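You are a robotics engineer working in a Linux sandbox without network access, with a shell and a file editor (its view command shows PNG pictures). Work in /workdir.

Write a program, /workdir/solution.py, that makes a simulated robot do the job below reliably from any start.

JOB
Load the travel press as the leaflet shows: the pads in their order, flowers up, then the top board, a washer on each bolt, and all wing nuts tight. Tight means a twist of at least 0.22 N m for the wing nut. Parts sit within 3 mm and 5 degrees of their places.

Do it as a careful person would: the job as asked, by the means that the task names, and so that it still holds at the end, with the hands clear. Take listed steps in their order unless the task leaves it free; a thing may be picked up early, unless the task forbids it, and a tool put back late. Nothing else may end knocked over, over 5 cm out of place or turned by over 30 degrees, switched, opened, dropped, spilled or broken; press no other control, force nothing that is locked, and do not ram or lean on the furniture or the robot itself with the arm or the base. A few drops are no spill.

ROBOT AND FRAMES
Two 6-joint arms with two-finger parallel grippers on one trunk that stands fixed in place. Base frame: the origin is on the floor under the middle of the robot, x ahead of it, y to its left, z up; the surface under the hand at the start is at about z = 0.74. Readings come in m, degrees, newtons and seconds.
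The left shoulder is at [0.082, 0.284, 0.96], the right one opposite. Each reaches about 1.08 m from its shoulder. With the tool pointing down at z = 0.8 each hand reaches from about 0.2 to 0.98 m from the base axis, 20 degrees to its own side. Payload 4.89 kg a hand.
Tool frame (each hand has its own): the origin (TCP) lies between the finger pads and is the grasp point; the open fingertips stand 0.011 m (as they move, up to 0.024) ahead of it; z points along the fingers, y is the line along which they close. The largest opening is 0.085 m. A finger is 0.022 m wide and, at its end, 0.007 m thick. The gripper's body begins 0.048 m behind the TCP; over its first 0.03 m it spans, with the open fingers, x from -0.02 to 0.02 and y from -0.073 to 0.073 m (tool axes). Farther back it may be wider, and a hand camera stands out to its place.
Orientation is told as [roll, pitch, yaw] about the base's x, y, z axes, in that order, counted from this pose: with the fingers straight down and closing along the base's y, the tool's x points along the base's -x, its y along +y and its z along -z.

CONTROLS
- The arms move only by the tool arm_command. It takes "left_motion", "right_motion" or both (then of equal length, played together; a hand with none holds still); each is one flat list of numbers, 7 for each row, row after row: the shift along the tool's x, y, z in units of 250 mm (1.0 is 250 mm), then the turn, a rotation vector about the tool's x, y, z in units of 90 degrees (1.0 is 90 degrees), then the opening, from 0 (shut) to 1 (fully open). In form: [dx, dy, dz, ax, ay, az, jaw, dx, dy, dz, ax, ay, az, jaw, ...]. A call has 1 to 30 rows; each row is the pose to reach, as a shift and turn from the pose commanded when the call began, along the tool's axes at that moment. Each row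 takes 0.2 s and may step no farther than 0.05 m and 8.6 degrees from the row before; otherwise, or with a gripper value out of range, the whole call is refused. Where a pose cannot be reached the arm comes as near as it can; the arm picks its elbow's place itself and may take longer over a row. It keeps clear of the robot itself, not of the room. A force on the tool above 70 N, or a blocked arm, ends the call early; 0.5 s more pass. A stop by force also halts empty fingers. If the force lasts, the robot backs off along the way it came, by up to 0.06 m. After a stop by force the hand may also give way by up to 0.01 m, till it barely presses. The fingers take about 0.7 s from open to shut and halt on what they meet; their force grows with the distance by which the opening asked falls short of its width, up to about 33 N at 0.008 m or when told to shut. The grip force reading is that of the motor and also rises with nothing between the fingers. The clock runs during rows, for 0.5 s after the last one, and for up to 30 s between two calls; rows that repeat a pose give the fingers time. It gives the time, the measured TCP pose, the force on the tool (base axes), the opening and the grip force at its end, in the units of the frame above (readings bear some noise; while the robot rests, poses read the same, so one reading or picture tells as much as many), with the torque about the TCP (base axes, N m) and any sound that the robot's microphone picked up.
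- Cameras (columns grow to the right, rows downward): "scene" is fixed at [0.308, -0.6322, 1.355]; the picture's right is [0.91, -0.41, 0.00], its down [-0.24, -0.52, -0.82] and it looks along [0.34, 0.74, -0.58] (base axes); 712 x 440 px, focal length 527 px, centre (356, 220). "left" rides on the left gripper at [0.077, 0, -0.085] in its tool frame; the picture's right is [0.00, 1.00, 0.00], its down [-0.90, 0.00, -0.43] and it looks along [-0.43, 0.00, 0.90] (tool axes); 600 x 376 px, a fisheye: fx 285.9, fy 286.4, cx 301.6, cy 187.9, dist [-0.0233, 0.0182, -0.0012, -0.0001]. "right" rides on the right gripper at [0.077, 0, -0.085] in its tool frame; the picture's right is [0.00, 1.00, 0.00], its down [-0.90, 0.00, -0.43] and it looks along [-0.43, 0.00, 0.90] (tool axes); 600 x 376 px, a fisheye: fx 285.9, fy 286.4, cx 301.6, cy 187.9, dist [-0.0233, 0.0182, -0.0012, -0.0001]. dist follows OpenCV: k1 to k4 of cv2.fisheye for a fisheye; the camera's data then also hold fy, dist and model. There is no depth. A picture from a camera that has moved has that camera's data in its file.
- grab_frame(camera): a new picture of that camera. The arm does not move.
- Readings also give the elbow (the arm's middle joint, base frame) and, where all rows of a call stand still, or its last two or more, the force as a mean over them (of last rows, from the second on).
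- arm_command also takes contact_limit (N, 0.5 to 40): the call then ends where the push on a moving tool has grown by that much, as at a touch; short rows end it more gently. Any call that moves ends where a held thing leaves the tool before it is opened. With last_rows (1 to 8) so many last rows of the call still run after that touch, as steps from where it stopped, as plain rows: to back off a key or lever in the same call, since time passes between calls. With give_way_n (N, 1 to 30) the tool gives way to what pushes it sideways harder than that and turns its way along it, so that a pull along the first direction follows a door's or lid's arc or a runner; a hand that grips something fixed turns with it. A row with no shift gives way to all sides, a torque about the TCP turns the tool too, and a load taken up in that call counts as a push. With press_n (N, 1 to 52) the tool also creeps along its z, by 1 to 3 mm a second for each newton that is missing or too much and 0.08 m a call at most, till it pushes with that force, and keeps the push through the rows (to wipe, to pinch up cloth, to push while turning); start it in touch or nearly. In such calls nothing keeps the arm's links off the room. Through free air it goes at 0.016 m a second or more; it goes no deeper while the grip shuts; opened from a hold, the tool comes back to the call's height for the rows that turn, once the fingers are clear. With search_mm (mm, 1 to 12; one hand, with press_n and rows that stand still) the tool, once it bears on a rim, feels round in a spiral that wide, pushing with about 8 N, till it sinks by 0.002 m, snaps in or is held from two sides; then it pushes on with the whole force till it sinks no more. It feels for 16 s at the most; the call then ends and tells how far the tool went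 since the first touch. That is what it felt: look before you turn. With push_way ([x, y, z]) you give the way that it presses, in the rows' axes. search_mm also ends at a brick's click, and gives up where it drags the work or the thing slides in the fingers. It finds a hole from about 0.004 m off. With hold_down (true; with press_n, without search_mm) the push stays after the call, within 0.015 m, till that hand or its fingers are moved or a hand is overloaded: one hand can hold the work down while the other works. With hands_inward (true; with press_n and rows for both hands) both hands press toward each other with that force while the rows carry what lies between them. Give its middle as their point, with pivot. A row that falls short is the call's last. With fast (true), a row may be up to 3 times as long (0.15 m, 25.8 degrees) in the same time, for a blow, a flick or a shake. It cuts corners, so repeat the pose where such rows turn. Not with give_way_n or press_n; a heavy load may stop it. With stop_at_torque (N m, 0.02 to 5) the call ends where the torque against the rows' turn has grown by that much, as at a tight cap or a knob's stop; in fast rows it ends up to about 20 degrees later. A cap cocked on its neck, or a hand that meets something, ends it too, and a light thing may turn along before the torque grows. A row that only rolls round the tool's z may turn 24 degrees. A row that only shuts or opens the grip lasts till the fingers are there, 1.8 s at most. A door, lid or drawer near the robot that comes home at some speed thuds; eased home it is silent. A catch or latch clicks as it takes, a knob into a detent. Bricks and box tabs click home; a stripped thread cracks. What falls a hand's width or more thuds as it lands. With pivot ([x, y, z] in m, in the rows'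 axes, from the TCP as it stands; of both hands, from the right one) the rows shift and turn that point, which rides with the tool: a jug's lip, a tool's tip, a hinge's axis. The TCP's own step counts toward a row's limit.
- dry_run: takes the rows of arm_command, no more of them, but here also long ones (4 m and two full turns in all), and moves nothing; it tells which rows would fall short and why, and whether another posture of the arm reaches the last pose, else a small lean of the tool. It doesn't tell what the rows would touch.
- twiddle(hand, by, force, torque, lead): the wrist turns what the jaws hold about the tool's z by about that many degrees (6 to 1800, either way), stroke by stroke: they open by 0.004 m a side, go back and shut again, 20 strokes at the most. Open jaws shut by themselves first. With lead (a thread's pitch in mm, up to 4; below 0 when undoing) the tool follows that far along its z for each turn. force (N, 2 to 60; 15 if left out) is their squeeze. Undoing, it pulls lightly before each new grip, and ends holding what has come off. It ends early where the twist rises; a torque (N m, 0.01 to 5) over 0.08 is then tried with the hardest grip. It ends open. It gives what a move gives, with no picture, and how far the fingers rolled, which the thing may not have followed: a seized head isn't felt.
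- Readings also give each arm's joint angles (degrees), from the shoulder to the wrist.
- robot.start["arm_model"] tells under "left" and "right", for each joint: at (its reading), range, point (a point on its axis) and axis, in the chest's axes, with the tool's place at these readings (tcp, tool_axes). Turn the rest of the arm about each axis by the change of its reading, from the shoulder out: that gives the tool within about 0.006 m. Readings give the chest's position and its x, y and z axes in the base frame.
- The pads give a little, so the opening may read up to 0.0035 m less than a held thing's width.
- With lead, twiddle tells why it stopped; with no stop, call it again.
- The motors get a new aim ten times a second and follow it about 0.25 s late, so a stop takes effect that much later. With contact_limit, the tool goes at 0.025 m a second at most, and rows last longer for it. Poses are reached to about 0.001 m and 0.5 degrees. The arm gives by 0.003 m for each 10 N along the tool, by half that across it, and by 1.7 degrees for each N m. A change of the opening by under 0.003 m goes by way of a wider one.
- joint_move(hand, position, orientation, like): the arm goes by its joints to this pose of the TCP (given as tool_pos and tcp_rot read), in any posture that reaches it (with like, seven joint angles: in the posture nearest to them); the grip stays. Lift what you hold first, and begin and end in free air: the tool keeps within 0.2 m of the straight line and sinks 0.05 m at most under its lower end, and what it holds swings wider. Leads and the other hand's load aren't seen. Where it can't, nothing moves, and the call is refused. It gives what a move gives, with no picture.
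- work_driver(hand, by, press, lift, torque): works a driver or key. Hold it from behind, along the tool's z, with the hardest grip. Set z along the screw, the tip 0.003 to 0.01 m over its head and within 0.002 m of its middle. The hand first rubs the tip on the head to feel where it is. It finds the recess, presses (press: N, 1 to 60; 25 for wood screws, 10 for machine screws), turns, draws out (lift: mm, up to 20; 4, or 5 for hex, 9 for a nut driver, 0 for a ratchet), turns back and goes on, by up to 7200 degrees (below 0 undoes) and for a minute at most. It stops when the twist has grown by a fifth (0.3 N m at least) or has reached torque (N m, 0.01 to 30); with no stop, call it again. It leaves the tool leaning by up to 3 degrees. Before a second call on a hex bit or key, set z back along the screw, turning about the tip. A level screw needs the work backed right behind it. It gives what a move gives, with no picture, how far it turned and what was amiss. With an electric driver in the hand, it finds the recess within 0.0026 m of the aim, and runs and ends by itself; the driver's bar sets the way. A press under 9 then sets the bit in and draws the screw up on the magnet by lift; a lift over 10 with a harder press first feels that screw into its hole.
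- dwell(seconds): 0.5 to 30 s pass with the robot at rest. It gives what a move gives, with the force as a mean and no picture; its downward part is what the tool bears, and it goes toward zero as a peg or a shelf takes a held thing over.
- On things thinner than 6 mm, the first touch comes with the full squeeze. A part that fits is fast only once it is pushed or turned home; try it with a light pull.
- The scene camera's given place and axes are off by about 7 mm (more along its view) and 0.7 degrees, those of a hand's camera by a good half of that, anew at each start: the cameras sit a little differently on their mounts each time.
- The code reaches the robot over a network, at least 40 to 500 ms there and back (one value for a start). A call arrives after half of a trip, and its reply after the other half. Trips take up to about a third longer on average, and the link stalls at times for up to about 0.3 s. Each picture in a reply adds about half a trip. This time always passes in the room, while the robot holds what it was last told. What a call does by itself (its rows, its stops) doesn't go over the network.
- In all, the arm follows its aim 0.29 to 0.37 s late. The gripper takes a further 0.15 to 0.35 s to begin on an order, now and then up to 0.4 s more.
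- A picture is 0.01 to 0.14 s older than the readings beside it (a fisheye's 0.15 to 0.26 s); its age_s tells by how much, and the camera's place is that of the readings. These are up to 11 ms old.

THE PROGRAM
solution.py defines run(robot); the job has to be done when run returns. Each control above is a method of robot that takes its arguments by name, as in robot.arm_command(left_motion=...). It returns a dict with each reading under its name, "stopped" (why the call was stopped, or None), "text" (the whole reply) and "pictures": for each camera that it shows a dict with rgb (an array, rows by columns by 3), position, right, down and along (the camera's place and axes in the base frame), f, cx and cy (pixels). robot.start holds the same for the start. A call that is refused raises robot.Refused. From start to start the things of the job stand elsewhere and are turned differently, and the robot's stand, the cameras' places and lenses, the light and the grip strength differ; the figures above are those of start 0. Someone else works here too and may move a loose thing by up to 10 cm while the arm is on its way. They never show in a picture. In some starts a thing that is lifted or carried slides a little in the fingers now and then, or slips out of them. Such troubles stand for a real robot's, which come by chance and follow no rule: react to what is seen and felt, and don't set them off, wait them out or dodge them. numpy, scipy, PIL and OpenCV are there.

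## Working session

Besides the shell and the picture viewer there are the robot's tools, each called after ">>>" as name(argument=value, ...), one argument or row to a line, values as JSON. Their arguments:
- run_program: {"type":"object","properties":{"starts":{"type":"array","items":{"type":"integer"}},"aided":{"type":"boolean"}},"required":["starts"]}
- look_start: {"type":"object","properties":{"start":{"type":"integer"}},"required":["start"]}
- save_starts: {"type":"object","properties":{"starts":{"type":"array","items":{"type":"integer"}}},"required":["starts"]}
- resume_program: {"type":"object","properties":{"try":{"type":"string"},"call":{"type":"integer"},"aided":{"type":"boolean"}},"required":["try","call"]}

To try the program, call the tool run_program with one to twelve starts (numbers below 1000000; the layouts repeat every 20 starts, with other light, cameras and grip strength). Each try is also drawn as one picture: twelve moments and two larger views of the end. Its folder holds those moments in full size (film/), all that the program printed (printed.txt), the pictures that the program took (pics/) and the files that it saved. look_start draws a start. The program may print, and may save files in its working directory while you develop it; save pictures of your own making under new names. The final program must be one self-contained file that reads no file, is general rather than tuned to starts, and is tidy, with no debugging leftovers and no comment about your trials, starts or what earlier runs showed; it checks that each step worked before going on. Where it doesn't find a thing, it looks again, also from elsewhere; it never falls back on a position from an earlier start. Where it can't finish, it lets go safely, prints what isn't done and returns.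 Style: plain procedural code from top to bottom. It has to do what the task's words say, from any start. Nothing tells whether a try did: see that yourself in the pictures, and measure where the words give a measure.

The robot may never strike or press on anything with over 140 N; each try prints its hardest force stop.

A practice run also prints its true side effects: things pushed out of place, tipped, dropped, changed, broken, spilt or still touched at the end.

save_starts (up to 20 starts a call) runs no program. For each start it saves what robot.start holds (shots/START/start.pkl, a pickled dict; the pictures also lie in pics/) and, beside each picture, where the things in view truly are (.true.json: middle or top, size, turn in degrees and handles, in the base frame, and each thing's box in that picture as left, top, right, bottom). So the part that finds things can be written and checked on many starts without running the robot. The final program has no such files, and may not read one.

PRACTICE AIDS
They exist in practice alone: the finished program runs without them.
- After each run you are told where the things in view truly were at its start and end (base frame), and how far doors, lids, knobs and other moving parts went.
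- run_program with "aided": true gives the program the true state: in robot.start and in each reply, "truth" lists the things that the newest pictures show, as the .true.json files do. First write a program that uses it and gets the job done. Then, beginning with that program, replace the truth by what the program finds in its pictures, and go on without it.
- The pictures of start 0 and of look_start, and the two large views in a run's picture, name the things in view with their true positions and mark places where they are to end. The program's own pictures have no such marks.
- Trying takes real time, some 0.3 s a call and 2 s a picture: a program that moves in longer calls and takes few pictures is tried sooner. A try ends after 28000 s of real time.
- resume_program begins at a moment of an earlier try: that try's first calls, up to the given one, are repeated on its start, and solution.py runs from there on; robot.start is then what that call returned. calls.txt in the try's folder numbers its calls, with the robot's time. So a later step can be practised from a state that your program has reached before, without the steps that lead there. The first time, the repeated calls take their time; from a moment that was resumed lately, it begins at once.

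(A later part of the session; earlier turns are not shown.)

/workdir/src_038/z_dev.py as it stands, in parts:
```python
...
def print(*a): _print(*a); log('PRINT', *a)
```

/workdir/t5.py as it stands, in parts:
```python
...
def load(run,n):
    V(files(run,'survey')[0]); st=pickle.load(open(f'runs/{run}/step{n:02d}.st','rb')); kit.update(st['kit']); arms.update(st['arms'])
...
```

```bash
cd /workdir && cat src/d_find.py src/e_room.py
```

```text
# ---------------------------------------------------------------- finding things in pictures

def find_mat(views, step=0.005):
    """The place of the green mat, its x away from the robot, and the share of it that shows."""
    evidence = 0
    for view in views:
        values, seen, points = plan(view, flat((0.65, 0, 0)), (0.65, 1.0), step)
        grey = np.ptp(values, axis=-1) < 0.12 * values.max(axis=-1)
        evidence = evidence + seen * (is_mat(values) - 0.15 * grey - 0.02)
    evidence, yaws, scores = np.float32(np.clip(evidence, -0.2, 1)), np.arange(-90, 90, 1.5), []
    size = int(length(MAT_HALF) / step) + 1
    for yaw in yaws:
        corners = cv2.boxPoints(((size, size), tuple(2 * half / step for half in MAT_HALF), yaw))
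        kernel = cv2.fillConvexPoly(np.zeros((2 * size + 1,) * 2, np.float32), np.int32(np.round(corners)), 1)
        scores.append(cv2.filter2D(evidence, -1, kernel / kernel.sum(), borderType=cv2.BORDER_CONSTANT))
    share, which, cell = peaks(scores, 1, 1)[0]
    away = bearing(points[cell])
    return np.array([*points[cell][:2], away + wrap(yaws[which] - away, 180)]), share


def find_sheets(view, outline, plane, half, count, step=0.002):
    """Places on a plane where the outline of a pad or a board encloses a bright patch, as (score, place)."""
    slope, points = slopes(view, plane, (half + 0.1,) * 2, step, brightness(view["image"]))
    yaws, scores = np.arange(-45, 45, 2.5) + kit["mat"][2], []
    for yaw in yaws:
        spots, ways = placed((np.zeros(3), rz(yaw)), outline)
        scores.append(correlate(slope / (np.abs(slope) + 5), spots[:, :2] / step, 1j * ways[:, 0] - ways[:, 1]))
        scores[-1][np.abs(points - plane[0]).max(axis=-1) > half] = -1
    return [(score, np.array([*points[cell][:2], yaws[which]])) for score, which, cell in peaks(scores, count, 0.06 / step)]


def sheet_name(view, face, pad):
    """Which pad or board has its face at a pose, told by its print, since glare can bleach its ground."""
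    values, seen, points = plan(view, face, (0.058, 0.058), 0.002)
    radius = length(points - face[0])
    rim, middle = seen & (radius > 0.053) & (radius < 0.066), seen & (radius < 0.045)
    if rim.sum() < 100 or middle.sum() < 600:
        return None
    ground = np.median(values[rim], axis=0) + 1
    values = np.where(seen[..., None], values + 1, ground)
    dots, blots = (1 - (values / cv2.morphologyEx(values, cv2.MORPH_CLOSE, np.ones((size, size))))[middle] for size in (7, 21))
    marks = np.argsort(blots[:, 1])[-len(blots) // 8:]
    red, green, blue = values[middle][marks].mean(axis=0)
    darkness, redness = min(blots[marks, 1].mean(), 1 - green / ground[1]), 3 * (red - green) / (red + green + blue)
    if not pad:
        return "top" if darkness > 0.28 else "base"
    if darkness > 0.25 and redness < -0.06:
        return "green"
    if darkness > 0.35 and redness > 0.17:
        return "yellow" if ground[2] < 0.94 * ground[1] else "blue"
    return "pink" if (dots[:, 2] - dots[:, 0] > 0.3).sum() > 3 else "white"


def sheet_edges(name, place, height, eye):
    """The top edges of a pad or board that stand against the ground as seen from an eye, in its own axes."""
    points, ways = PAD_EDGE if name in PAD_ORDER else BOARD_EDGE
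    away = ((inner(flat(place, height), eye) - points) * np.cross(ways, UP)).sum(axis=1) < 0
    return points[away] - UP * (0 if name in PAD_ORDER else 0.001), ways[away]


def widened(view, outline, blur):
    """An outline as blur and glare widen it."""
    points, ways = outline
    return points + np.cross(ways, UP) * blur * length(points - view["pose"][0])[:, None], ways


def see_sheet(view, name, about, height, half, cover=None):
    """The place of a pad or board whose top is at a height, and how well it shows; or None.

    A cover is the name and the height of a pad that leaves only the board's corners bare.
    """
    for score, place in find_sheets(view, PAD_EDGE if name in PAD_ORDER else BOARD_EDGE, flat((*about[:2], 0), height), half, 6):
        shown, shown_height = cover or (name, height)
        if score > (0.25 if cover else 0.42) and sheet_name(view, flat(place, shown_height), shown in PAD_ORDER) == shown:
            place[2] = about[2] + wrap(place[2] - about[2], 90)
            points, ways = sheet_edges(name, place, height, view["pose"][0])
            bare = np.abs(points[:, :2]).min(axis=1) >= (PAD_SIDE + 0.008 if cover else 0)
            numbers, share = fit([view], [brightness(view["image"])],
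                                 lambda n, view: widened(view, placed(flat(n, height), (points[bare], ways[bare])), n[3]),
                                 [*place, 0.001], [0.003, 0.003, 2, 0.001])
            if share > (0.55 if cover or name in kit["laid"] else 0.76):
                return numbers[:3], score
    return None


def by_handle(view, face):
    """The top board's pose such that its dark handle lies along its y."""
    def shade(pose):
        values, _, _ = plan(view, chain(pose, (UP * HANDLE_HEIGHT, np.eye(3))), (0.004, 0.026), 0.002)
        return np.median(brightness(values))
    return min(face, (face[0], face[1] @ rz(90)), key=shade)


def round_edges(toward, radius, hole, height):
    """The edges of a ring or a pin on the z axis that show in a direction."""
    rim, ways = circle(radius, int(radius * 5000) + 8)
    near, far = (height, 0) if toward[2] > 0 else (0, height)
    edges = [(rim + UP * near, ways)]
    if hole:
        edges.append((rim[::2] * hole / radius + UP * near, ways[::2]))
    if height * length(toward[:2]) > 0.002:
        edges.append((rim[rim @ toward > 0] + UP * far, ways[rim @ toward > 0]))
        line = np.linspace(0.1, 0.9, 7)[:, None] * UP * height
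        edges += [(line + side * radius * unit(np.cross(UP, toward)), line * 0 + UP) for side in (1, -1)]
    return joined(edges)


def washer_edges(toward):
    points, ways = round_edges(toward, WASHER_RADIUS, WASHER_HOLE, WASHER_THICK)
    return points - UP * WASHER_THICK / 2, ways


def nut_edges(toward):
    """The edges of a wing nut that show in a direction; its wings lie along y, its middle at the origin."""
    edges = [round_edges(toward, BOSS_RADIUS, NUT_HOLE, BOSS_HEIGHT)]
    outward = np.cross(WING_EDGE[1], UP)
    for side, face in CORNERS:
        axes = np.array([[0, side, 0], [0, 0, 1], [0, 0, 0]])
        shows = (face * toward[0] > 0) | (outward @ axes @ toward > 0.3)
        edges.append((WING_EDGE[0][shows] @ axes + [face * WING_HALF, 0, 0], WING_EDGE[1][shows] @ axes))
        edges.append((WING[3:6] @ axes[:2] + [face * WING_HALF / 2, 0, 0], np.tile([1.0, 0, 0], (3, 1))))
    points, ways = joined(edges)
    rays = points[:, None] + np.arange(0.001, 0.04, 0.001)[:, None] * toward
    radius = length(rays[..., :2])
    in_boss = (radius < BOSS_RADIUS - 2e-4) & (radius > NUT_HOLE + 2e-4) & (np.abs(rays[..., 2] / BOSS_HEIGHT - 0.5) < 0.48)
    profile = np.stack([np.abs(rays[..., 1]), rays[..., 2], 0 * radius], axis=-1)
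    in_wing = (profile @ outward.T - (WING_EDGE[0] * outward).sum(axis=1)).max(axis=-1) < -2e-4
    shows = ~(in_boss | in_wing & (np.abs(rays[..., 0]) < WING_HALF - 2e-4)).any(axis=1) & (np.abs(ways @ toward) < 0.9)
    return points[shows] - UP * NUT_HEIGHT / 2, ways[shows]


def match_shape(views, shape, rots, about, half, step=0.0007, count=1):
    """Poses, level with a point and round it, at which a metal part's edges show best, as (score, pose)."""
    scores = 0
    for view in views:
        slope, points = slopes(view, (about, np.eye(3)), (half + max(0.03, 34 * step),) * 2, step)
        grain = (slope ** 2).sum(axis=-1)
        grain /= np.abs(grain) + 40
        toward, maps = unit(view["pose"][0] - about), []
        for rot in rots:
            spots, ways = (part - part[:, 2:] * toward / toward[2] for part in placed((0, rot), shape(toward @ rot)))
            ways = unit(ways)
            maps.append(correlate(grain, spots[:, :2] / step, (1j * ways[:, 0] - ways[:, 1]) ** 2))
        scores = scores + np.array(maps) / len(views)
    scores[:, np.abs(points - about).max(axis=-1) > half] = -1
    return [(score, (points[cell], rots[which])) for score, which, cell in peaks(scores, count, 0.015 / step)]


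def fit_shape(views, shape, pose, doubt, reaches=(3, 2, 1.5)):
    """Lay a metal part's edges on those in the pictures; the doubt is told in the part's own axes."""
    edges = {id(view): shape(unit(inner(pose, view["pose"][0]))) for view in views}

    def moved(numbers):
        return outer(pose, numbers[:3]), pose[1] @ turned(numbers[3:])

    numbers, share = fit(views, [view["image"] for view in views], lambda n, view: placed(moved(n), edges[id(view)]),
                         np.zeros(6), doubt, reaches)
    return moved(numbers), share


def see_shape(views, shape, about, guesses):
    """How well a loose part shows near a point, and its pose; each guess is some rotations and a height."""
    def refined(pose):
        pose = fit_shape(views, shape, pose, [0.002] * 3 + [6] * 3)[0]
        return match_shape(views, shape, [pose[1]], pose[0], 1e-4)[0]

    found = [match_shape(views, shape, rots, flat([*about[:2], 0], height)[0], 0.018)[0] for rots, height in guesses]
    return max((refined(pose) for _, pose in sorted(found, key=lambda each: -each[0])[:3]), key=lambda each: each[0])


def see_fallen(views, name, about):
    """The pose of the face of a pad or the top board that lies or leans within 4 cm of a point; or None."""
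    def edges(toward):
        return PAD_EDGE if name in PAD_ORDER else BOARD_EDGE

    leans = [np.eye(3)] + [turned(rz(way)[:, 0] * tilt) for way in range(0, 360, 45) for tilt in (12, 24, 36)]
    rots = [rz(kit["mat"][2]) @ lean @ rz(yaw) for lean in leans for yaw in range(-42, 45, 6)]
    found = [match_shape(views, edges, rots, flat([*about[:2], 0], height)[0], 0.04, 0.003)[0] for height in (0.012, 0.028, 0.044, 0.06)]
    found = [fit_shape(views, edges, pose, [0.004] * 3 + [6] * 3, (6, 4, 3, 2)) for score, pose in found if score > 0.4
             and any(sheet_name(view, pose, name in PAD_ORDER) == name for view in views)]
    face, share = max(found, key=lambda each: each[1], default=(None, 0))
    return face if share > 0.6 else None


def see_nut(views, about):
    standing = [rz(yaw) for yaw in range(0, 180, 4)]
    leaning = [rz(yaw) @ lean for yaw in range(0, 360, 10) for lean in (rx(20), rx(42), ry(25), ry(48))]
    lying = [rz(yaw) @ ry(92) @ rz(roll) for yaw in range(0, 360, 10) for roll in (-17, 17)]
    toppled = [rz(yaw) @ ry(118) for yaw in range(0, 360, 8)]
    ways = [(standing, NUT_HEIGHT / 2), (leaning, 0.0125), (lying, 0.0072), (toppled, 0.006)]
    return see_shape(views, nut_edges, about, [(rots, floor + height) for floor in floors(about) for rots, height in ways])


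def metal_spots(view, count=14, step=0.0015):
    """Points on the table or the mat where something small, grey and jagged shows."""
    under = flat([*view["pose"][0][:2], 0], 0.004)
    half = 0.8 * (view["pose"][0][2] - under[0][2])
    slope, points = slopes(view, under, (half, half), step, view["image"].min(axis=-1))
    values, _, _ = plan(view, under, (half, half), step)
    gaudy = (np.ptp(values, axis=-1) > 0.25 * values.max(axis=-1)) & (values[..., 0] > values[..., 1])
    grain = slope ** 2 / (np.abs(slope) ** 2 + 60) * (cv2.dilate(np.uint8(gaudy), np.ones((5, 5))) == 0)
    size, real, imaginary = (cv2.GaussianBlur(np.float32(part(grain)), (0, 0), 0.008 / step)
                             for part in (np.abs, np.real, np.imag))
    jagged = (size - np.hypot(real, imaginary)) * cv2.resize(np.float32(free_ground(view, points[::4, ::4])), size.shape)
    return [(score, points[cell]) for score, _, cell in peaks([jagged], count, 0.028 / step) if score > 0.02]


def see_washer(views, about):
    level = [([np.eye(3)], floor + WASHER_THICK / 2) for floor in floors(about) + [STRIP_HEIGHT]]
    leaning = [([rz(yaw) @ ry(28) for yaw in range(0, 360, 30)], floor + 0.0065) for floor in floors(about)]
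    return see_shape(views, washer_edges, about, level + leaning)


def rings(view, about, half, count=1):
    """Where a washer's rim shows, level with a point and round it, as (score, middle)."""
    found = match_shape([view], lambda toward: circle(WASHER_RADIUS + 0.0002, 60), [np.eye(3)], about, half, 0.0008, count)
    return [(score, pose[0]) for score, pose in found]


def bolt_edges(toward):
    """The edges of a bolt's tapered end that show in a direction, with its top at the origin."""
    edges = [circle(0.003, 16)]
    if length(toward[:2]) > 0.2:
        line = np.linspace(-0.002, -0.009, 10)[:, None] * UP
        edges += [(line + side * (0.0033 - 0.04 * line[:, 2:]) * unit(np.cross(UP, toward)), line * 0 + UP) for side in (1, -1)]
    return joined(edges)


# ---------------------------------------------------------------- room to move and to look

def bolt_top(corner):
    return outer(flat(kit["press"], BOLT_HEIGHT), [BOLT_SPAN * corner[0], BOLT_SPAN * corner[1], 0])


def blocks():
    """What stands on the mat, as (name, place, half sizes, lowest, highest)."""
    yaw, press = kit["mat"][2], kit["press"]
    rail = outer(flat(kit["mat"]), [MAT_HALF[0] - RAIL_HALF, 0, 0])
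    found = [("rail", (*rail[:2], yaw), (RAIL_HALF, MAT_HALF[1]), -1, STAND_HEIGHT),
             ("press", press, (BOARD_HALF,) * 2, -1, kit["stack"])]
    found += [("bolt", (*bolt_top(corner)[:2], press[2]), (BOLT_RADIUS,) * 2, -1, BOLT_HEIGHT) for corner in CORNERS]
    found += [("wings", (*bolt_top(corner)[:2], press[2]), (NUT_SPAN / 2,) * 2, PRESS_HEIGHT + 0.01, BOLT_HEIGHT + 0.014)
              for corner in kit["started"]]
    found += [("stand", place, (STAND_HALF,) * 2, -1, STAND_HEIGHT) for place in kit["stands"].values()]
    found += [("strip", (*spot[:2], yaw), (0.017, 0.006), -1, STRIP_HEIGHT) for spot in kit["strips"]]
    found += [("washer", (*spot[:2], yaw), (WASHER_RADIUS,) * 2, -1, 0.01) for spot in kit["washers"]]
    found += [("nut", (*spot[:2], yaw), (0.015, 0.015), -1, ground(spot) + NUT_HEIGHT) for spot in kit["nuts"]]
    for name, (place, height) in kit["sheets"].items():
        found.append((name, place, (BOARD_HALF if name == "top" else PAD_HALF,) * 2, -1, height))
        if name == "top":
            found.append(("handle", place, HANDLE_HALF, height, height + HANDLE_HEIGHT))
    return found


def off_mat(points):
    """How far outside the mat points lie."""
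    return (np.abs(inner(flat(kit["mat"]), points)[..., :2]) - MAT_HALF).max(axis=-1)


def ground(points):
    return np.where(off_mat(points) < 0.002, 0, -MAT_THICK)


def floors(point, reach=0.02):
    """The heights of the surfaces on which a small part near a point may lie."""
    point = flat([*point[:2], 0])[0]
    tops = [high for name, place, half, _, high in blocks() if name in ("press", "stand")
            and (np.abs(inner(flat(place), point)[:2]) - half).max() < reach]
    return tops + [0.0] * bool(off_mat(point) < reach) + [-MAT_THICK] * bool(off_mat(point) > -reach)


def gaps_to_room(points):
    """How far points are from the leaflet that leans back behind the mat, and from the furniture beyond its far corners."""
    x, y, z = np.moveaxis(inner(flat(kit["mat"]), points), -1, 0)
    return np.minimum(MAT_HALF[0] + 0.065 + 0.45 * z - x, np.maximum(MAT_HALF[0] + 0.02 - x, MAT_HALF[1] + 0.2 - np.abs(y)))


def gaps_to_things(points, but=()):
    """How far points are from the things on the mat and round it."""
    gaps = gaps_to_room(points)
    for name, place, half, low, high in blocks():
        if name not in but:
            middle = flat(place, (low + high) / 2)
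            gaps = np.minimum(gaps, (np.abs(inner(middle, points)) - [*half, (high - low) / 2]).max(axis=-1))
    return gaps


def free_ground(view, points):
    """Where points lie near the mat with no known thing on them or in the way of the camera."""
    rays = unit(view["pose"][0] - points)
    hidden = [gaps_to_things(points + rays * way, ("strip",)) < 0.003 for way in np.arange(0, 0.08, 0.008)]
    return ~np.any(hidden, axis=0) & (off_mat(points) < 0.14) & (gaps_to_room(points) > 0.05)


def clearance(hand, pose, jaw, but=()):
    """The least gap between an arm and the things; below zero if it is out of reach, in the ground or was blocked twice."""
    alike = [other for other in kit["blocked"]
             if length(other[0] - pose[0]) < 0.01 and np.abs(np.diag(other[1].T @ pose[1])).min() > 0.98]
    if len(alike) > 1 or not reachable(hand, pose):
        return -1.0
    fingers, balls = outer(pose, np.concatenate(gripper_pieces(jaw))), arm_points(hand, pose)[4:12]
    points = np.concatenate([fingers, balls])
    radius = 0.06 * (np.arange(len(points)) >= len(fingers))
    if (points[:, 2] - radius < kit["level"] + ground(points)).any():
        return -1.0
    return (gaps_to_things(points, but) - radius).min()


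def hands_for(point):
    """Both hands, the nearer one first."""
    return sorted(SIDE, key=lambda hand: -SIDE[hand] * inner(flat(kit["mat"]), [*point[:2], 0])[1])


def camera_poses(hand, spot, height, facing, lean, avoid):
    """Tool poses that bring a hand's camera to a height over a spot, the handiest first."""
    others = list(avoid) + [arms[OTHER[hand]]["pose"]] * busy(OTHER[hand])
    for more, turn in sorted(itertools.product((0, 20, 35), range(-160, 181, 20)), key=lambda c: 4 * c[0] + abs(c[1])):
        rot = rz(facing + turn) @ ry(max(lean, more)) @ DOWN
        pose = flat([*spot[:2], 0], height)[0] - rot @ LENS, rot
        if clearance(hand, pose, OPEN) > 0.015 and all(hands_apart(hand, pose, other) > 0.15 for other in others):
            yield pose


def picture(hand):
    call("dwell", seconds=0.5)
    return make_view(call("grab_frame", camera=hand)["pictures"][hand], hand)


def look(hands, spot, height, facing=None, lean=0, avoid=()):
    """A picture from a height over a spot, by the first of the hands that gets there; or None."""
    for hand in hands:
        now = bearing(-arms[hand]["pose"][1][:, 0])
        for pose in itertools.islice(camera_poses(hand, spot, height, now if facing is None else facing, lean, avoid), 6):
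            jaw = None if arms[hand]["load"] else OPEN
            if allowed(hand, way_to(hand, pose, jaw)):
                travel(hand, pose, jaw)
                return picture(hand)
    return None


def look_near(hands, spot, height, **options):
    """Like look, but from farther aside and higher up if need be."""
    view = look(hands, spot, height, **options)
    for back, turn in itertools.product((0.04, 0.08, 0.13, 0.2), (0, 70, -70)):
        facing = bearing(spot[:2] - shoulder(hands[0])[:2]) - SIDE[hands[0]] * turn
        view = view or look(hands, spot[:2] - rz(facing)[:2, 0] * back, height + 0.4 * back, **dict(options, facing=facing))
    if not view:
        raise Mishap("no camera gets near enough")
    return view


def look_down(place):
    """A picture of a pad or a board from right above."""
    hands = hands_for(place)
    return look_near(hands, place, 0.25, facing=-SIDE[hands[0]] * 20, lean=15)


def look_round(spot, height):
    """Three pictures of a spot from different places."""
    views = [look_near(hands_for(spot), spot, height + 0.01, facing=kit["mat"][2], lean=10)]
    hand, eye = views[0]["hand"], views[0]["pose"][0]
    facing = bearing(-arms[hand]["pose"][1][:, 0])
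    return views + [look_near([hand], eye + rz(facing) @ [-1, side, 0] * 0.37 * height, height, facing=facing, lean=10)
                    for side in (1, -1)]
```

```bash
cd /workdir && cat src/f_survey.py src/c_cam.py src/z_dev.py mk.py; cat x_p3.py src/x_p3.py 2>/dev/null
```

```text
# ---------------------------------------------------------------- taking stock

def locate_mat():
    views = [make_view(call("grab_frame", camera="scene")["pictures"]["scene"])]
    views += [make_view(shot, name) for name, shot in rig["robot"].start["pictures"].items() if name in SIDE]
    for hand, y in (("right", -0.1), ("left", 0.3), ("right", -0.45), (None, None)):
        kit["mat"], share = find_mat(views)
        if share > 0.3:
            kit["press"] = kit["mat"].copy()
            return
        if hand:
            travel(hand, (np.array([0.5, y, kit["level"] + 0.34]), DOWN), OPEN)
            views.append(picture(hand))
    raise Mishap("the mat is not in sight")


def overview(x, y, height=0.34, turn=0, hands=None):
    spot = outer(flat(kit["mat"]), [x, y, 0])
    return look_near(hands or hands_for(spot), spot, height, facing=kit["mat"][2] + turn, lean=15)


def best_sighting(views, name, heights):
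    """The place and the height at which a pad or board shows best in any of the pictures; or None."""
    found = [(seen[1], seen[0], height) for view in views for height in heights
             for seen in [see_sheet(view, name, [*view["pose"][0][:2], kit["mat"][2]], height, 0.25)] if seen]
    return max(found, key=lambda each: each[0])[1:] if found else None


def calibrate(hand, views, sheets):
    """Find how the camera sits on the hand, such that the sheets lie in one place in all its pictures."""
    edges = {(id(view), name): sheet_edges(name, *sheets[name], view["pose"][0]) for view in views for name in sheets
             if length(sheets[name][0][:2] - view["pose"][0][:2]) < 1.1 * (view["pose"][0][2] - kit["level"])}

    def model(numbers, view):
        correct(view, numbers)
        return joined([widened(view, placed(flat(place, sheets[name][1]), edges[id(view), name]), numbers[6])
                       for name, place in zip(sheets, numbers[7:].reshape(-1, 3)) if (id(view), name) in edges])

    guess = np.concatenate([arms[hand]["lens"], [0.001]] + [place for place, _ in sheets.values()])
    doubt = [0.005] * 3 + [0.5] * 3 + [0.003] + [0.01, 0.01, 3] * len(sheets)
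    numbers, share = fit(views, [brightness(view["image"]) for view in views], model, guess, doubt, (14, 9, 5, 3, 2))
    if share < 0.6:
        raise Mishap(f"the pictures of the {hand} camera do not agree")
    arms[hand]["lens"] = numbers[:6]
    for view in views:
        correct(view, numbers)
    sheets.update({name: (place, sheets[name][1]) for name, place in zip(sheets, numbers[7:].reshape(-1, 3))})


def note_metal(views):
    """Note where loose washers and nuts seem to lie, the clearest first."""
    def clearest(found, least, taken):
        spots = []
        for score, spot in sorted(found, key=lambda each: -each[0]):
            if score > least and off_mat(spot) < 0.14 and all(length((spot - other)[:2]) > 0.022 for other in spots + taken):
                spots.append(spot)
        return spots

    def rims(view, height):
        under = flat([*view["pose"][0][:2], 0], height)[0]
        return rings(view, under, 0.7 * (view["pose"][0][2] - under[2]), 10)

    kit.update(washers=[], nuts=[])
    low = [(score, spot) for view in views for height in (STRIP_HEIGHT + 0.001, -0.002) for score, spot in rims(view, height)
           if free_ground(view, spot)]
    high = [(score, spot) for view in views if "top" in kit["laid"] for score, spot in rims(view, PRESS_HEIGHT)
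            if kit["stack"] in floors(spot, 0)]
    washers = clearest(low + high, 0.63, [bolt_top(corner) for corner in kit["washered"]])
    kit.update(washers=washers, nuts=clearest([each for view in views for each in metal_spots(view)], 0.33, washers))


def survey():
    """Find the parts and calibrate both hand cameras on them."""
    kit.update(sheets={}, stands={}, strips=[], washers=[], nuts=[], stack=BASE_THICK,
               laid=[], washered=[], started=[], turns=[], twists={}, tried=[], blocked=[])
    locate_mat()
    views = []
    for hand in sorted(SIDE, key=lambda hand: -abs(measured(hand)[0][1] - kit["mat"][1])):
        side = SIDE[hand]
        for x, y, height in ((-0.08, 0.36, 0.34), (0.05, 0.3, 0.32), (-0.08, 0.16, 0.33), (0.06, 0.1, 0.32), (-0.02, 0.06, 0.2)):
            views.append(overview(x, side * y, height, 0, [hand]))
        for turn in (-75, 75):
            views.append(overview(-0.02, side * 0.08, 0.24, side * turn - kit["mat"][2], [hand]))
    heights = dict({name: [STAND_HEIGHT + PAD_THICK, PAD_THICK] for name in PAD_ORDER}, base=[BASE_THICK], top=[TOP_THICK])
    wide = [view for view in views if view["pose"][0][2] > kit["level"] + 0.3]
    sheets = {name: best_sighting(wide, name, heights[name][:1]) or best_sighting(views, name, heights[name])
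              for name in heights}
    if not all(sheets.values()):
        raise Mishap("not in sight: " + ", ".join(name for name in sheets if not sheets[name]))
    for hand in SIDE:
        calibrate(hand, [view for view in views if view["hand"] == hand], sheets)
    rim = tuple(part[oblong(*MAT_HALF, 0.01)[0][:, 0] < 0.14] for part in oblong(*MAT_HALF, 0.01))
    kit["mat"], _ = fit(wide, [400 * greenness(view["image"]) for view in wide], lambda n, view: placed(flat(n), rim),
                        find_mat(wide)[0], [0.01, 0.01, 1], (10, 5, 3))
    kit["press"], kit["sheets"] = sheets.pop("base")[0], sheets
    kit["square"] = kit["press"][2]
    kit["stands"] = {name: place for name, (place, height) in sheets.items() if height > STAND_HEIGHT}
    note_metal(wide)
    kit["strips"] = list(kit["washers"])


def see_bolts(view, place):
    """The place of the bolts that stand out of the top board, told by their washers where they have one."""
    edges = []
    for corner in CORNERS:
        end = np.array([*np.multiply(corner, BOLT_SPAN), BOLT_HEIGHT])
        if corner in kit["washered"]:
            edges.append(placed((end + UP * (PRESS_HEIGHT + 0.001 - BOLT_HEIGHT), np.eye(3)), circle(WASHER_RADIUS, 60)))
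        else:
            edges.append(placed((end, np.eye(3)), bolt_edges(unit(inner(flat(place), view["pose"][0]) - end))))
    numbers, share = fit([view], [view["image"]], lambda n, view: placed(flat(n, n[3]), joined(edges)),
                         [*place, 0], [0.001, 0.001, 0.6, 0.001], (3, 2, 1.5))
    return numbers[:3] if share > 0.4 else place


def see_press(view):
    """Note the place of the press, if it shows with the layer on top that it should have by now."""
    name = (["base"] + kit["laid"])[-1]
    if name in PAD_ORDER:
        seen = see_sheet(view, "base", kit["press"], BASE_THICK, 0.12, (name, kit["stack"]))
    else:
        seen = see_sheet(view, name, kit["press"], kit["stack"], 0.12)
    if seen:
        kit["press"] = see_bolts(view, seen[0]) if name == "top" else seen[0]
    return bool(seen)


def locate_press(hands, avoid=(), height=0.25, facing=None):
    """Look at the press from right above, and give that picture."""
    facing = -SIDE[hands[0]] * 60 if facing is None else facing
    for more in (0, 0.08, 0, 0.03):
        before = kit["press"]
        view = look_near(hands, before, height + more, facing=facing, lean=14, avoid=avoid)
        if see_press(view) and length(kit["press"][:2] - before[:2]) < 0.02:
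            return view
    raise Mishap("the press does not look as it should")


def search_sheet(name):
    """The pose of a pad or the top board that has fallen anywhere on the mat, and a picture of it."""
    mat = flat(kit["mat"])
    last = inner(mat, [*kit["sheets"][name][0][:2], kit["level"]])
    for y in sorted(np.arange(-3, 4) * 0.21 + last[1], key=lambda y: abs(y - 0.9 * last[1])):
        if abs(y) < MAT_HALF[1] + 0.05:
            views = look_round(outer(mat, [0, y, 0]), 0.3)
            spots = [np.array([x, y + aside, 0]) for x in np.arange(-0.175, 0.15, 0.07) for aside in (0, 0.07, -0.07)]
            for spot in sorted(spots, key=lambda spot: length(spot - last)):
                face = see_fallen(views, name, outer(mat, spot))
                if face:
                    highest = face[0][2] - kit["level"] + BOARD_HALF * length(face[1][:2, 2])
                    kit["sheets"][name] = np.array([*face[0][:2], bearing(face[1][:, 0])]), highest
                    return face, views[1]
    raise Mishap("it is not in sight")


def locate_sheet(name):
    """The pose of the face of a loose pad or the top board, from right above or else by a search."""
    for _ in range(2):
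        before = kit["sheets"][name][0]
        view = look_down(before)
        found = best_sighting([view], name, [TOP_THICK] if name == "top" else [STAND_HEIGHT + PAD_THICK, PAD_THICK])
        kit["sheets"][name] = found or kit["sheets"][name]
        if length(kit["sheets"][name][0][:2] - before[:2]) < 0.03:
            break
    face, view = (flat(*found), view) if found else search_sheet(name)
    return by_handle(view, face) if name == "top" else face


# ---------------------------------------------------------------- pictures

def make_view(picture, hand=None):
    """A picture with its camera's data and a mask of what the own fingers leave free."""
    view = dict(picture, hand=hand, image=np.asarray(picture["rgb"], np.float32))
    view["given"] = (np.array(picture["position"], float),
                     np.array([picture["right"], picture["down"], picture["along"]], float).T)
    view["pose"] = view["given"]
    view["free"] = np.ones(view["image"].shape[:2], np.float32)
    if hand:
        view["given"] = chain(measured(hand), (LENS, ry(-25.5) @ rz(90)))
        correct(view, arms[hand]["lens"])
        rows, columns = np.indices(view["free"].shape)
        view["free"][np.hypot(columns - view["cx"], rows - view["cy"]) > 1.02 * view["f"]] = 0
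        for each in SIDE:
            for piece in gripper_pieces(opening(each))[:6 if each == hand else None]:
                points = outer(measured(each), piece)
                if inner(view["pose"], points)[:, 2].min() > 0:
                    cv2.fillConvexPoly(view["free"], cv2.convexHull(project(view, points).astype(np.int32)), 0)
    return view


def correct(view, lens):
    view["pose"] = outer(view["given"], lens[:3]), view["given"][1] @ turned(lens[3:6])


def project(view, points):
    local = inner(view["pose"], points)
    focal = np.array([view["f"], view.get("fy", view["f"])])
    if view.get("model") == "fisheye":
        off = length(local[..., :2]) + 1e-12
        angle = np.arctan2(off, local[..., 2])
        scale = angle * np.polyval([*view["dist"][::-1], 1], angle ** 2) / off
    else:
        scale = 1 / np.maximum(local[..., 2], 1e-3)
    return local[..., :2] * scale[..., None] * focal + [view["cx"], view["cy"]]


def sample(image, pixels):
    pixels = np.asarray(pixels, np.float32)
    values = cv2.remap(image, pixels.reshape(len(pixels), -1, 2), None, cv2.INTER_LINEAR)
    return values.reshape(pixels.shape[:-1] + image.shape[2:])


def plan(view, pose, half, step, image=None):
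    """The picture laid flat on a plane: values, what is seen, and each cell's point."""
    xs, ys = (np.arange(-round(h / step), round(h / step) + 1) * step for h in half)
    points = outer(pose, np.stack([*np.meshgrid(xs, ys), np.zeros((len(ys), len(xs)))], axis=-1))
    pixels = project(view, points)
    return sample(view["image"] if image is None else image, pixels), sample(view["free"], pixels) > 0.99, points


def brightness(image):
    return image @ np.float32([0.6, 0.25, 0.15])


def greenness(image):
    return (image[..., 1] - image[..., 0]) / (image[..., 1] + image[..., 0] + 10)


def is_mat(image):
    return (greenness(image) > 0.06) & (image[..., 1] > 1.03 * image[..., 2]) & (image[..., 1] > 20)


def find_edges(view, image, outline, reach):
    """The strongest step across an outline within reach pixels; in a grey image, a step down outward."""
    points, ways = outline
    pixels = project(view, points)
    along = unit(project(view, points + 0.0005 * ways) - pixels)
    normals = np.stack([-along[:, 1], along[:, 0]], axis=1)
    shifts = np.arange(-reach - 1.5, reach + 1.6, 0.5)
    lines = pixels[:, None] + shifts[:, None] * normals[:, None]
    profile = sum(sample(image, lines + k * along[:, None]) for k in (-0.8, 0, 0.8)) / 3
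    steps = profile[:, :-4] - profile[:, 4:]
    steps = length(steps) if steps.ndim == 3 else steps
    shifts = shifts[2:-2]
    best = 1 + np.argmax((steps * (1 - 0.3 * (shifts / reach) ** 2))[:, 1:-1], axis=1)
    before, peak, after = (steps[np.arange(len(best)), best + k] for k in (-1, 0, 1))
    shift = shifts[best] + np.clip(0.25 * (after - before) / np.maximum(2 * peak - before - after, 1e-6), -0.5, 0.5)
    seen = sample(view["free"], lines).min(axis=1) > 0.99
    clear = seen & (peak > 8) & (peak >= before) & (peak >= after)
    return pixels + shift[:, None] * normals, normals, clear, seen


def fit(views, images, model, guess, doubt, reaches=(6, 3, 2)):
    """Adjust numbers till the outline model(numbers, view) lies on edges in the images.

    Gives the numbers and the share of the visible outline that lies on an edge.
    """
    guess, doubt = np.array(guess, float), np.array(doubt, float)
    change = np.zeros(len(guess))
    for reach in reaches:
        found = [find_edges(view, image, model(guess + change * doubt, view), reach)
                 for view, image in zip(views, images)]
        pixels, normals, clear, seen = joined(found)

        def gaps(change):
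            drawn = [project(view, model(guess + change * doubt, view)[0]) for view in views]
            return np.concatenate([((np.concatenate(drawn) - pixels) * normals).sum(axis=1)[clear], 0.3 * change])

        change = least_squares(gaps, change, loss="soft_l1", f_scale=0.3, max_nfev=15).x
        change = least_squares(gaps, change, loss="cauchy", f_scale=0.25 * reach, max_nfev=15).x
    good = (np.abs(gaps(change)[:clear.sum()]) < 1.0).sum()
    return guess + change * doubt, good / max(seen.sum(), 0.4 * len(seen))


def slopes(view, pose, half, step, image=None):
    """The slopes of a picture laid flat, as complex numbers, and each cell's point."""
    values, seen, points = plan(view, pose, half, step, image)
    slope = (cv2.Sobel(values, -1, 1, 0) + 1j * cv2.Sobel(values, -1, 0, 1)) / 8
    slope[cv2.erode(seen.astype(np.uint8), np.ones((3, 3))) == 0] = 0
    return slope, points


def correlate(field, cells, weights):
    """For each cell of a complex field, how well the cells round it agree with weights."""
    cells = np.round(cells).astype(int)
    size = np.abs(cells).max()
    kernel = np.zeros((2 * size + 1, 2 * size + 1), np.complex64)
    np.add.at(kernel, (cells[:, 1] + size, cells[:, 0] + size), weights / np.abs(weights).sum())
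    return sum(cv2.filter2D(np.float32(part(field)), -1, np.float32(part(kernel)), borderType=cv2.BORDER_CONSTANT)
               for part in (np.real, np.imag))


def peaks(scores, count, apart):
    """The best cells of a stack of score maps, as (score, map's number, cell)."""
    best, found = np.max(scores, axis=0).astype(np.float32), []
    for _ in range(count):
        cell = np.unravel_index(np.argmax(best), best.shape)
        found.append((float(best[cell]), int(np.argmax([score[cell] for score in scores])), cell))
        cv2.circle(best, (int(cell[1]), int(cell[0])), int(apart), -1e9, -1)
    return found




# ---- dev
import pickle, sys, time, traceback, copy
np.set_printoptions(precision=4, suppress=True, linewidth=220)
LOG = open('log.txt', 'w'); DEV = dict(n=0, calls=0, seen=set())
def log(*a):
    LOG.write(' '.join(str(x) for x in a) + '\n'); LOG.flush()
def where():
    f = sys._getframe(2); out = []
    while f and f.f_code.co_name not in ('run', 'attempt'):
        if f.f_code.co_name not in ('play', 'move', 'shift', 'w', 'call'): out.append(f.f_code.co_name)
        f = f.f_back
    return '/'.join(out[::-1])
_call = call
def call(control, **a):
    r = _call(control, **a); DEV['calls'] += 1
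    ch = []
    for t in r.get('truth') or []:
        if 'yaw' not in t: continue
        key = (t['name'], tuple(t['centre']), t['yaw'], t['tilt'])
        if key not in DEV['seen']:
            DEV['seen'].add(key); ch.append(f"{t['name'][:5] if 'press' not in t['name'] else t['name'][13:17]}{[round(x*1000) for x in t['centre']]}{t['yaw']:.0f},{t['tilt']}".replace(' ', ''))
    w = where(); ch = '| ' + ' '.join(ch) if ch else ''
    if control == 'grab_frame':
        DEV['n'] += 1; c = a['camera']
        name = f"s{DEV['n']:03d}_{c}_{[x for x in w.split('/') if x not in ('picture','look','look_near','overview','<listcomp>','<genexpr>')][-1]}.pkl"
        pickle.dump(dict(pic=r['pictures'][c], cam=c, r={k: v for k, v in rig.items() if k not in ('pictures', 'robot', 'truth')}, truth=r.get('truth'), kit=kit, arms=arms), open(name, 'wb'))
        log(DEV['calls'], 'PIC', name, ch)
    elif control == 'dry_run':
        if 'short' in r['text']: log(DEV['calls'], 'DRY', w, r['text'][:230].replace('\n', ' '))
    elif control != 'dwell' or ch or 'picture' not in w:
        h = DEV['h'] = 'left' if 'left_motion' in a else 'right' if 'right_motion' in a else DEV.get('h', 'right')
        ex = [l[:110] for l in r['text'].split('\n') if not l.startswith(('time_s', 'left_', 'right_', 'chest', 'left joints allow', 'right joints allow'))]
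        ex = ['TOUCH' if 'force on the tool changed by as much' in l else l for l in ex]
        log(DEV['calls'], r['time_s'], w, h[0], *[str(x).replace(' ', '') for x in ([round(x * 1000, 1) for x in r[h + '_tool_pos']], r[h + '_tcp_rot'], r[h + '_force'])], 'T', r[h + '_ft_torque'][2], 'o', round(r[h + '_opening'] * 1000, 1), r[h + '_gripper_force'], ('>> ' + ' ; '.join(ex)) if ex else '', ch)
    return r
def brief(x):
    if isinstance(x, dict): return 'view' if 'rgb' in x else {k: brief(v) for k, v in x.items()}
    if isinstance(x, (list, tuple)): return [brief(v) for v in x]
    if isinstance(x, np.ndarray): return Rotation.from_matrix(x).as_euler('xyz', degrees=True).round(1).tolist() if x.shape == (3, 3) else x.round(4).tolist()
    return round(float(x), 4) if isinstance(x, (float, np.floating)) else x
def spy(name, after=None):
    if name not in globals(): return
    f = globals()[name]
    def w(*a, **k):
        t = time.process_time(); r = f(*a, **k)
        log('   =', name, brief(r), brief(after(*a)) if after else '', f'{time.process_time()-t:.1f}s'); return r
    w.__name__ = name; globals()[name] = w
for _n in 'choose_hold see_nut see_washer locate_sheet feel_bolt'.split(): spy(_n)
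spy('calibrate', lambda h, v, s: arms[h]['lens']); spy('measure_hold', lambda v, h: [h['offset'], h['depth'], h['swing']])
spy('see_press', lambda v: kit['press']); spy('note_metal', lambda v: [kit['washers'], kit['nuts']])
_attempt = attempt
def attempt(step, *a, **k):
    DEV['step'] = DEV.get('step', 0) + 1
    if RESUME:
        st = DEV['st'] = DEV.get('st') or min(map(pickle.loads, RESUME), key=lambda st: abs(st.get('time', rig['time_s']) - rig['time_s']) + sum(gap_between(st['arms'][h]['pose'], measured(h)) for h in SIDE))
        if DEV['step'] < st['step']: return None
        if DEV['step'] == st['step']: kit.update(twists={}, started=[], blocked=[]); kit.update(st['kit']); arms.update(st['arms']); DEV['calls'] = st.get('calls', 0)
    if DEV['step'] > LAST: return None
    now = call('dwell', seconds=0.5)['time_s']
    log('STEP', DEV['step'], step.__name__, a[:1], 'call', DEV['calls'])
    pickle.dump(dict(step=DEV['step'], kit=kit, arms=arms, time=now, calls=DEV['calls']), open(f"step{DEV['step']:02d}.st", 'wb'))
    return _attempt(step, *a, **k)
_print = print
def print(*a): _print(*a); log('PRINT', *a)
import sys,glob
# mk.py [final] | [last=N] [resume=path.st]
o=dict(a.split('=') if '=' in a else (a,1) for a in sys.argv[1:])
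s=''.join(open(f).read() for f in sorted(glob.glob('/workdir/src/[a-y]_*.py')))
res=[]
for r in o['resume'].split(',') if 'resume' in o else []:
    run,n=r.split(':'); c=[l.split()[-1] for l in open(f'/workdir/runs/{run}/log.txt') if l.startswith(f'STEP {n} ')][0]
    print(run,n,'call',c); res.append(open(f'/workdir/runs/{run}/step{int(n):02d}.st','rb').read())
if 'final' not in o:
    s+=open('/workdir/src/z_dev.py').read()+f"LAST={o.get('last',99)}\nRESUME={res!r}\n"
    if 'extra' in o: s+=open(o['extra']).read()
open('/workdir/solution.py','w').write(s); compile(s,'s','exec'); print(len(s.split('\n')),'lines')
import dis,builtins,types,re
def walk(c):
    yield c
    for k in c.co_consts:
        if isinstance(k,types.CodeType): yield from walk(k)
top=compile(s,'s','exec'); known={i.argval for i in dis.get_instructions(top) if i.opname in('STORE_NAME','STORE_GLOBAL')}; used=set()
for c in walk(top):
    for i in dis.get_instructions(c):
        if i.opname in('LOAD_GLOBAL','LOAD_NAME'):
            used.add(i.argval)
            if i.argval not in known and not hasattr(builtins,i.argval): print('UNDEFINED',i.argval,'in',c.co_name)
print('unused:',sorted(known-used-{'run','copy','traceback'}))
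_run=run
def run(robot):
    global LAST
    LAST=1; _run(robot); LAST=99
    m=tuple(np.round(kit['mat'][:2]*100).astype(int).tolist()); print('mat',m)
    if m==(55,2): return
    if m==(50,-3):
        attempt(lay_pad,'green'); withdraw('right'); kit['started']=list(CORNERS); p0=kit['mat'].copy()
        for off in ((.005,.005,-4),(.005,.005,-6),(.008,.006,-10)):
            kit['press']=p0+off
            if off[2]>-8:
                P=flat(kit['press']); outward=P[1][:,0]
                rot = rz(kit["press"][2] - 135) @ ry(-36) @ DOWN
                tips = fingertips((0, rot)); spot = outer(P, [BOARD_HALF, BOLT_SPAN, 0.002 - tips[:, 2].min()])
                pose = spot - tips[np.argmin(tips @ outward)] * [1, 1, 0] + outward * 0.007, rot
                travel('left', raised(pose, 0.07), 0.0); centre('left',pose[0]); t=sink('left',.07,.005,4)
                print('old',off,t,brief(measured('left')[0]-pose[0]),rig['left_force'],rig['left_ft_torque']); shift('left',UP*.1)
            try: brace_press('left'); print('new',off,rig['left_tool_pos'],rig['left_tcp_rot'])
            except Mishap as e: print('new',off,e)
            let_go('left')
        return
    T=[t for t in robot.start['truth'] if 'wing' in t['name'] and t['centre'][2]<.7485]
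    about=np.array(T[0]['centre'])
    for _ in range(3):
        s,nut=see_nut(look_round(about,.16),about)
        print('nut',round(s,2),brief(nut[0]),round(tilt_of(nut[1])))
        if tilt_of(nut[1])<8 or s<.38: break
        try: stand_nut(nut); about=kit['nuts'].pop(0)
        except Mishap as e: print(e); [let_go(h) for h in SIDE]
_sn=stand_nut
def stand_nut(nut):
    for k in ('nuts','washers'): kit[k]=[s for s in kit[k] if length((s-nut[0])[:2])>.025]
    _sn(nut)
```

```bash
cd /workdir && cat off.py; cat pm.py; ls runs/038_start206 runs/039_start206; ls runs/038_start206/pics | tr '\n' ' '; sed -n 295,345p runs/038_start206/calls.txt | cut -c1-260
```

```text
# offline harness
import glob,pickle,time,sys
src=''.join(open(f).read() for f in sorted(glob.glob('/workdir/src/[a-y]_*.py')))
exec(compile(src,'sol','exec'))
np.set_printoptions(precision=2,suppress=True,linewidth=200)
kit.update(level=.749,started=[],blocked=[])
for h in SIDE: arms[h]=dict(lens=np.zeros(6),doubt=np.zeros(3),jaw=OPEN)
def files(run,tag): return sorted(glob.glob(f'/workdir/runs/{run}/s*_{tag}.pkl'))
def V(f):
    d=pickle.load(open(f,'rb')); rig.update(d['r'])
    if 'kit' in d: kit.update(d['kit']); arms.update(d['arms'])
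    else:
        for h in SIDE: arms[h]['pose']=measured(h)
    v=make_view(d['pic'],d['cam'] if d['cam']!='scene' else None); v['truth']=d['truth']; v['file']=f; v['tool']=measured(d['cam']) if d['cam']!='scene' else None; return v
def TP(v,name): return [np.array([*t['centre'][:2],t['yaw']+90]) for t in v['truth'] if name in t['name']]
def mm(e,per=90): return np.array([e[0]*1000,e[1]*1000,wrap(e[2],per)])
def draw(v,outlines,centre=None,half=100,out=400,image=None):
    P=[project(v,o[0]) for o in outlines]
    c=P[0].mean(0) if centre is None else project(v,centre); s=out/2/half
    im=cv2.warpAffine(np.clip(v['image'] if image is None else image,0,255).astype(np.uint8),np.array([[s,0,out/2-s*c[0]],[0,s,out/2-s*c[1]]]),(out,out),flags=cv2.INTER_CUBIC)
    if im.ndim==2: im=cv2.cvtColor(im,cv2.COLOR_GRAY2RGB)
    for p,col in zip(P,[(255,0,0),(0,255,255),(255,255,0),(255,0,255)]*9):
        for q in p: cv2.circle(im,tuple(np.round((q-c)*s+out/2).astype(int).tolist()),1,col,-1)
    return im
def sheet(ims,cols,name='v/a.png',labels=None):
    ims=[np.ascontiguousarray(i) for i in ims]
    for i,l in zip(ims,labels or []): cv2.putText(i,str(l),(2,11),0,.38,(255,255,0),1)
    while len(ims)%cols: ims.append(ims[0]*0)
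    cv2.imwrite(name,np.vstack([np.hstack(ims[i:i+cols]) for i in range(0,len(ims),cols)])[...,::-1])
import cv2,numpy as np,glob,sys
d=sys.argv[1]; ns=[int(a) for a in sys.argv[2:]]
al=sorted(glob.glob(f'runs/{d}/pics/*.png'),key=lambda f:int(f.split('/')[-1].split('_')[0]))[3:]
fs=[al[i-1] for i in ns]; print(fs)
ims=[cv2.imread(f) for f in fs]
for f,im in zip(fs,ims): cv2.putText(im,f.split('/')[-1],(5,20),0,0.7,(0,0,255),2)
ims+=[0*ims[0]]*(-len(ims)%3)
cv2.imwrite('v/pm.png',np.vstack([np.hstack(ims[i:i+3]) for i in range(0,len(ims),3)]))
runs/038_start206:
calls.txt
film
film.png
pics
printed.txt
solution.py

runs/039_start206:
calls.txt
film
film.png
log.txt
pics
printed.txt
s001_scene_locate_mat.pkl
s002_right_survey.pkl
s003_right_survey.pkl
s004_right_survey.pkl
s005_right_survey.pkl
s006_right_survey.pkl
s007_right_survey.pkl
s008_right_survey.pkl
s009_left_survey.pkl
s010_left_survey.pkl
s011_left_survey.pkl
s012_left_survey.pkl
s013_left_survey.pkl
s014_left_survey.pkl
s015_left_survey.pkl
solution.py
step01.st
000_left.json 000_left.png 000_right.json 000_right.png 000_scene.json 000_scene.png 001_scene.json 001_scene.png 006_right.json 006_right.png 011_right.json 011_right.png 016_right.json 016_right.png 021_right.json 021_right.png 025_right.json 025_right.png 031_right.json 031_right.png 036_right.json 036_right.png 041_left.json 041_left.png 046_left.json 046_left.png 051_left.json 051_left.png 056_left.json 056_left.png 062_left.json 062_left.png 067_left.json 067_left.png 072_left.json 072_left.png 077_left.json 077_left.png 098_left.json 098_left.png 1005_right.json 1005_right.png 1020_left.json 1020_left.png 102_left.json 102_left.png 1031_left.json 1031_left.png 1045_left.json 1045_left.png 1063_right.json 1063_right.png 1068_left.json 1068_left.png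 1080_left.json 1080_left.png 1096_left.json 1096_left.png 1114_right.json 1114_right.png 1119_left.json 1119_left.png 1130_left.json 1130_left.png 1145_left.json 1145_left.png 114_left.json 114_left.png 1163_right.json 1163_right.png 1168_left.json 1168_left.png 1179_left.json 1179_left.png 1195_left.json 1195_left.png 119_left.json 119_left.png 1214_right.json 1214_right.png 135_right.json 135_right.png 139_right.json 139_right.png 151_right.json 151_right.png 155_left.json 155_left.png 171_right.json 171_right.png 175_right.json 175_right.png 187_right.json 187_right.png 191_left.json 191_left.png 208_left.json 208_left.png 211_left.json 211_left.png 223_left.json 223_left.png 227_right.json 227_right.png 243_left.json 243_left.png 246_left.json 246_left.png 258_left.json 258_left.png 262_right.json 262_right.png 278_left.json 278_left.png 282_right.json 282_right.png 294_right.json 294_right.png 298_right.json 298_right.png 303_right.json 303_right.png 307_right.json 307_right.png 319_right.json 319_right.png 326_right.json 326_right.png 330_right.json 330_right.png 334_right.json 334_right.png 339_right.json 339_right.png 355_right.json 355_right.png 362_right.json 362_right.png 366_right.json 366_right.png 370_right.json 370_right.png 375_right.json 375_right.png 387_right.json 387_right.png 395_right.json 395_right.png 399_right.json 399_right.png 403_right.json 403_right.png 407_right.json 407_right.png 421_right.json 421_right.png 428_right.json 428_right.png 432_right.json 432_right.png 436_right.json 436_right.png 440_right.json 440_right.png 456_right.json 456_right.png 483_right.json 483_right.png 487_right.json 487_right.png 491_right.json 491_right.png 495_right.json 495_right.png 499_right.json 499_right.png 511_right.json 511_right.png 537_right.json 537_right.png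 541_right.json 541_right.png 548_left.json 548_left.png 552_left.json 552_left.png 556_left.json 556_left.png 572_left.json 572_left.png 600_left.json 600_left.png 604_left.json 604_left.png 608_right.json 608_right.png 612_right.json 612_right.png 617_right.json 617_right.png 629_right.json 629_right.png 655_right.json 655_right.png 660_right.json 660_right.png 666_left.json 666_left.png 675_left.json 675_left.png 706_left.json 706_left.png 785_right.json 785_right.png 798_left.json 798_left.png 809_left.json 809_left.png 837_left.json 837_left.png 870_right.json 870_right.png 881_right.json 881_right.png 914_right.json 914_right.png 953_left.json 953_left.png 962_left.json 962_left.png 977_left.json 977_left.png 295 542.3 s arm_command
296 543.6 s dwell
297 544.0 s grab_frame
298 545.4 s dry_run
299 545.8 s dry_run
300 548.4 s arm_command
301 549.7 s arm_command
302 550.9 s arm_command
303 553.4 s arm_command
304 554.6 s arm_command
305 556.5 s arm_command
306 558.3 s arm_command
307 564.5 s arm_command
308 565.7 s arm_command
309 567.7 s arm_command
310 570.3 s arm_command
311 571.6 s dwell
312 572.0 s grab_frame
313 574.1 s arm_command
314 577.1 s arm_command
315 579.4 s arm_command
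316 579.9 s dry_run
317 582.5 s arm_command
318 583.9 s dwell
319 584.3 s grab_frame
320 586.0 s dry_run
321 589.5 s arm_command
322 590.9 s dwell
323 591.2 s grab_frame
324 591.9 s dry_run
325 594.6 s arm_command
326 595.9 s dwell
327 596.3 s grab_frame
328 596.9 s dry_run
329 599.8 s arm_command
330 601.1 s dwell
331 601.5 s grab_frame
332 602.7 s dry_run
333 603.1 s dry_run
334 605.8 s arm_command
335 608.2 s arm_command
336 609.4 s arm_command
337 611.4 s arm_command
338 613.2 s arm_command
339 617.7 s arm_command
340 619.7 s arm_command
341 622.2 s arm_command
342 623.6 s dwell
343 624.0 s grab_frame
344 626.1 s arm_command
345 628.9 s arm_command
```

View /workdir/runs/038_start206/pics/326_right.png

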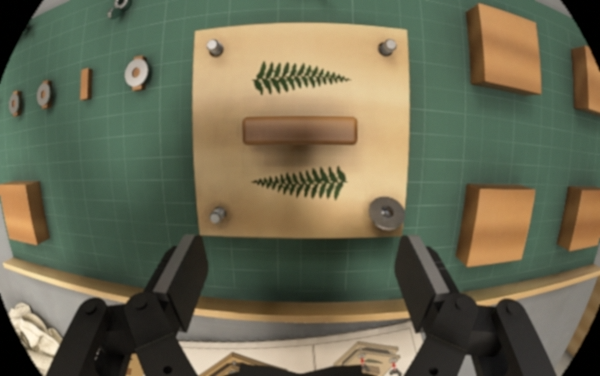

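```bash
cd /workdir && cat runs/038_start206/pics/326_right.json; echo; cat > w1.py <<'EOF'
exec(open('off.py').read())
import json
st=pickle.load(open('runs/039_start206/s015_left_survey.pkl','rb'))
print([l for l in open('runs/039_start206/log.txt') if 'calibrate' in l or 'note_metal' in l])
d=pickle.load(open('runs/039_start206/s005_right_survey.pkl','rb'))
print({k:v for k,v in d['pic'].items() if k!='rgb'})
EOF
python w1.py
```

```text
{"position": [0.5514, 0.0221, 0.9703], "right": [-0.0083, 0.9999, -0.0112], "down": [0.9798, 0.0104, 0.1997], "along": [0.1998, -0.0093, -0.9798], "f": 285.9, "cx": 301.6, "cy": 187.9, "fy": 286.4, "dist": [-0.0233, 0.0182, -0.0012, -0.0001], "model": "fisheye", "age_s": 0.187}
['   = calibrate None [0.0004, 0.0021, 0.0095, 0.2784, -0.2317, 0.3719] 5.9s\n', '   = calibrate None [0.0007, -0.0003, 0.0007, -0.299, -0.093, -0.0108] 3.6s\n', '   = note_metal None [[[0.4979, -0.1866, 0.758], [0.4979, -0.3186, 0.758], [0.4974, -0.2516, 0.758], [0.4931, -0.1218, 0.747]], [[0.4906, -0.3913, 0.753], [0.4192, -0.1469, 0.753], [0.4032, -0.3153, 0.753], [0.4267, 0.0226, 0.753], [0.3476, 0.1672, 0.753]]] 5.2s\n']
{'position': array([ 0.61, -0.08,  1.07]), 'right': array([-0.,  1., -0.]), 'down': array([0.98, 0.  , 0.18]), 'along': array([ 0.18, -0.  , -0.98]), 'f': 285.9, 'cx': 301.6, 'cy': 187.9, 'fy': 286.4, 'dist': array([-0.02,  0.02, -0.  , -0.  ]), 'model': 'fisheye', 'age_s': 0.166}
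```

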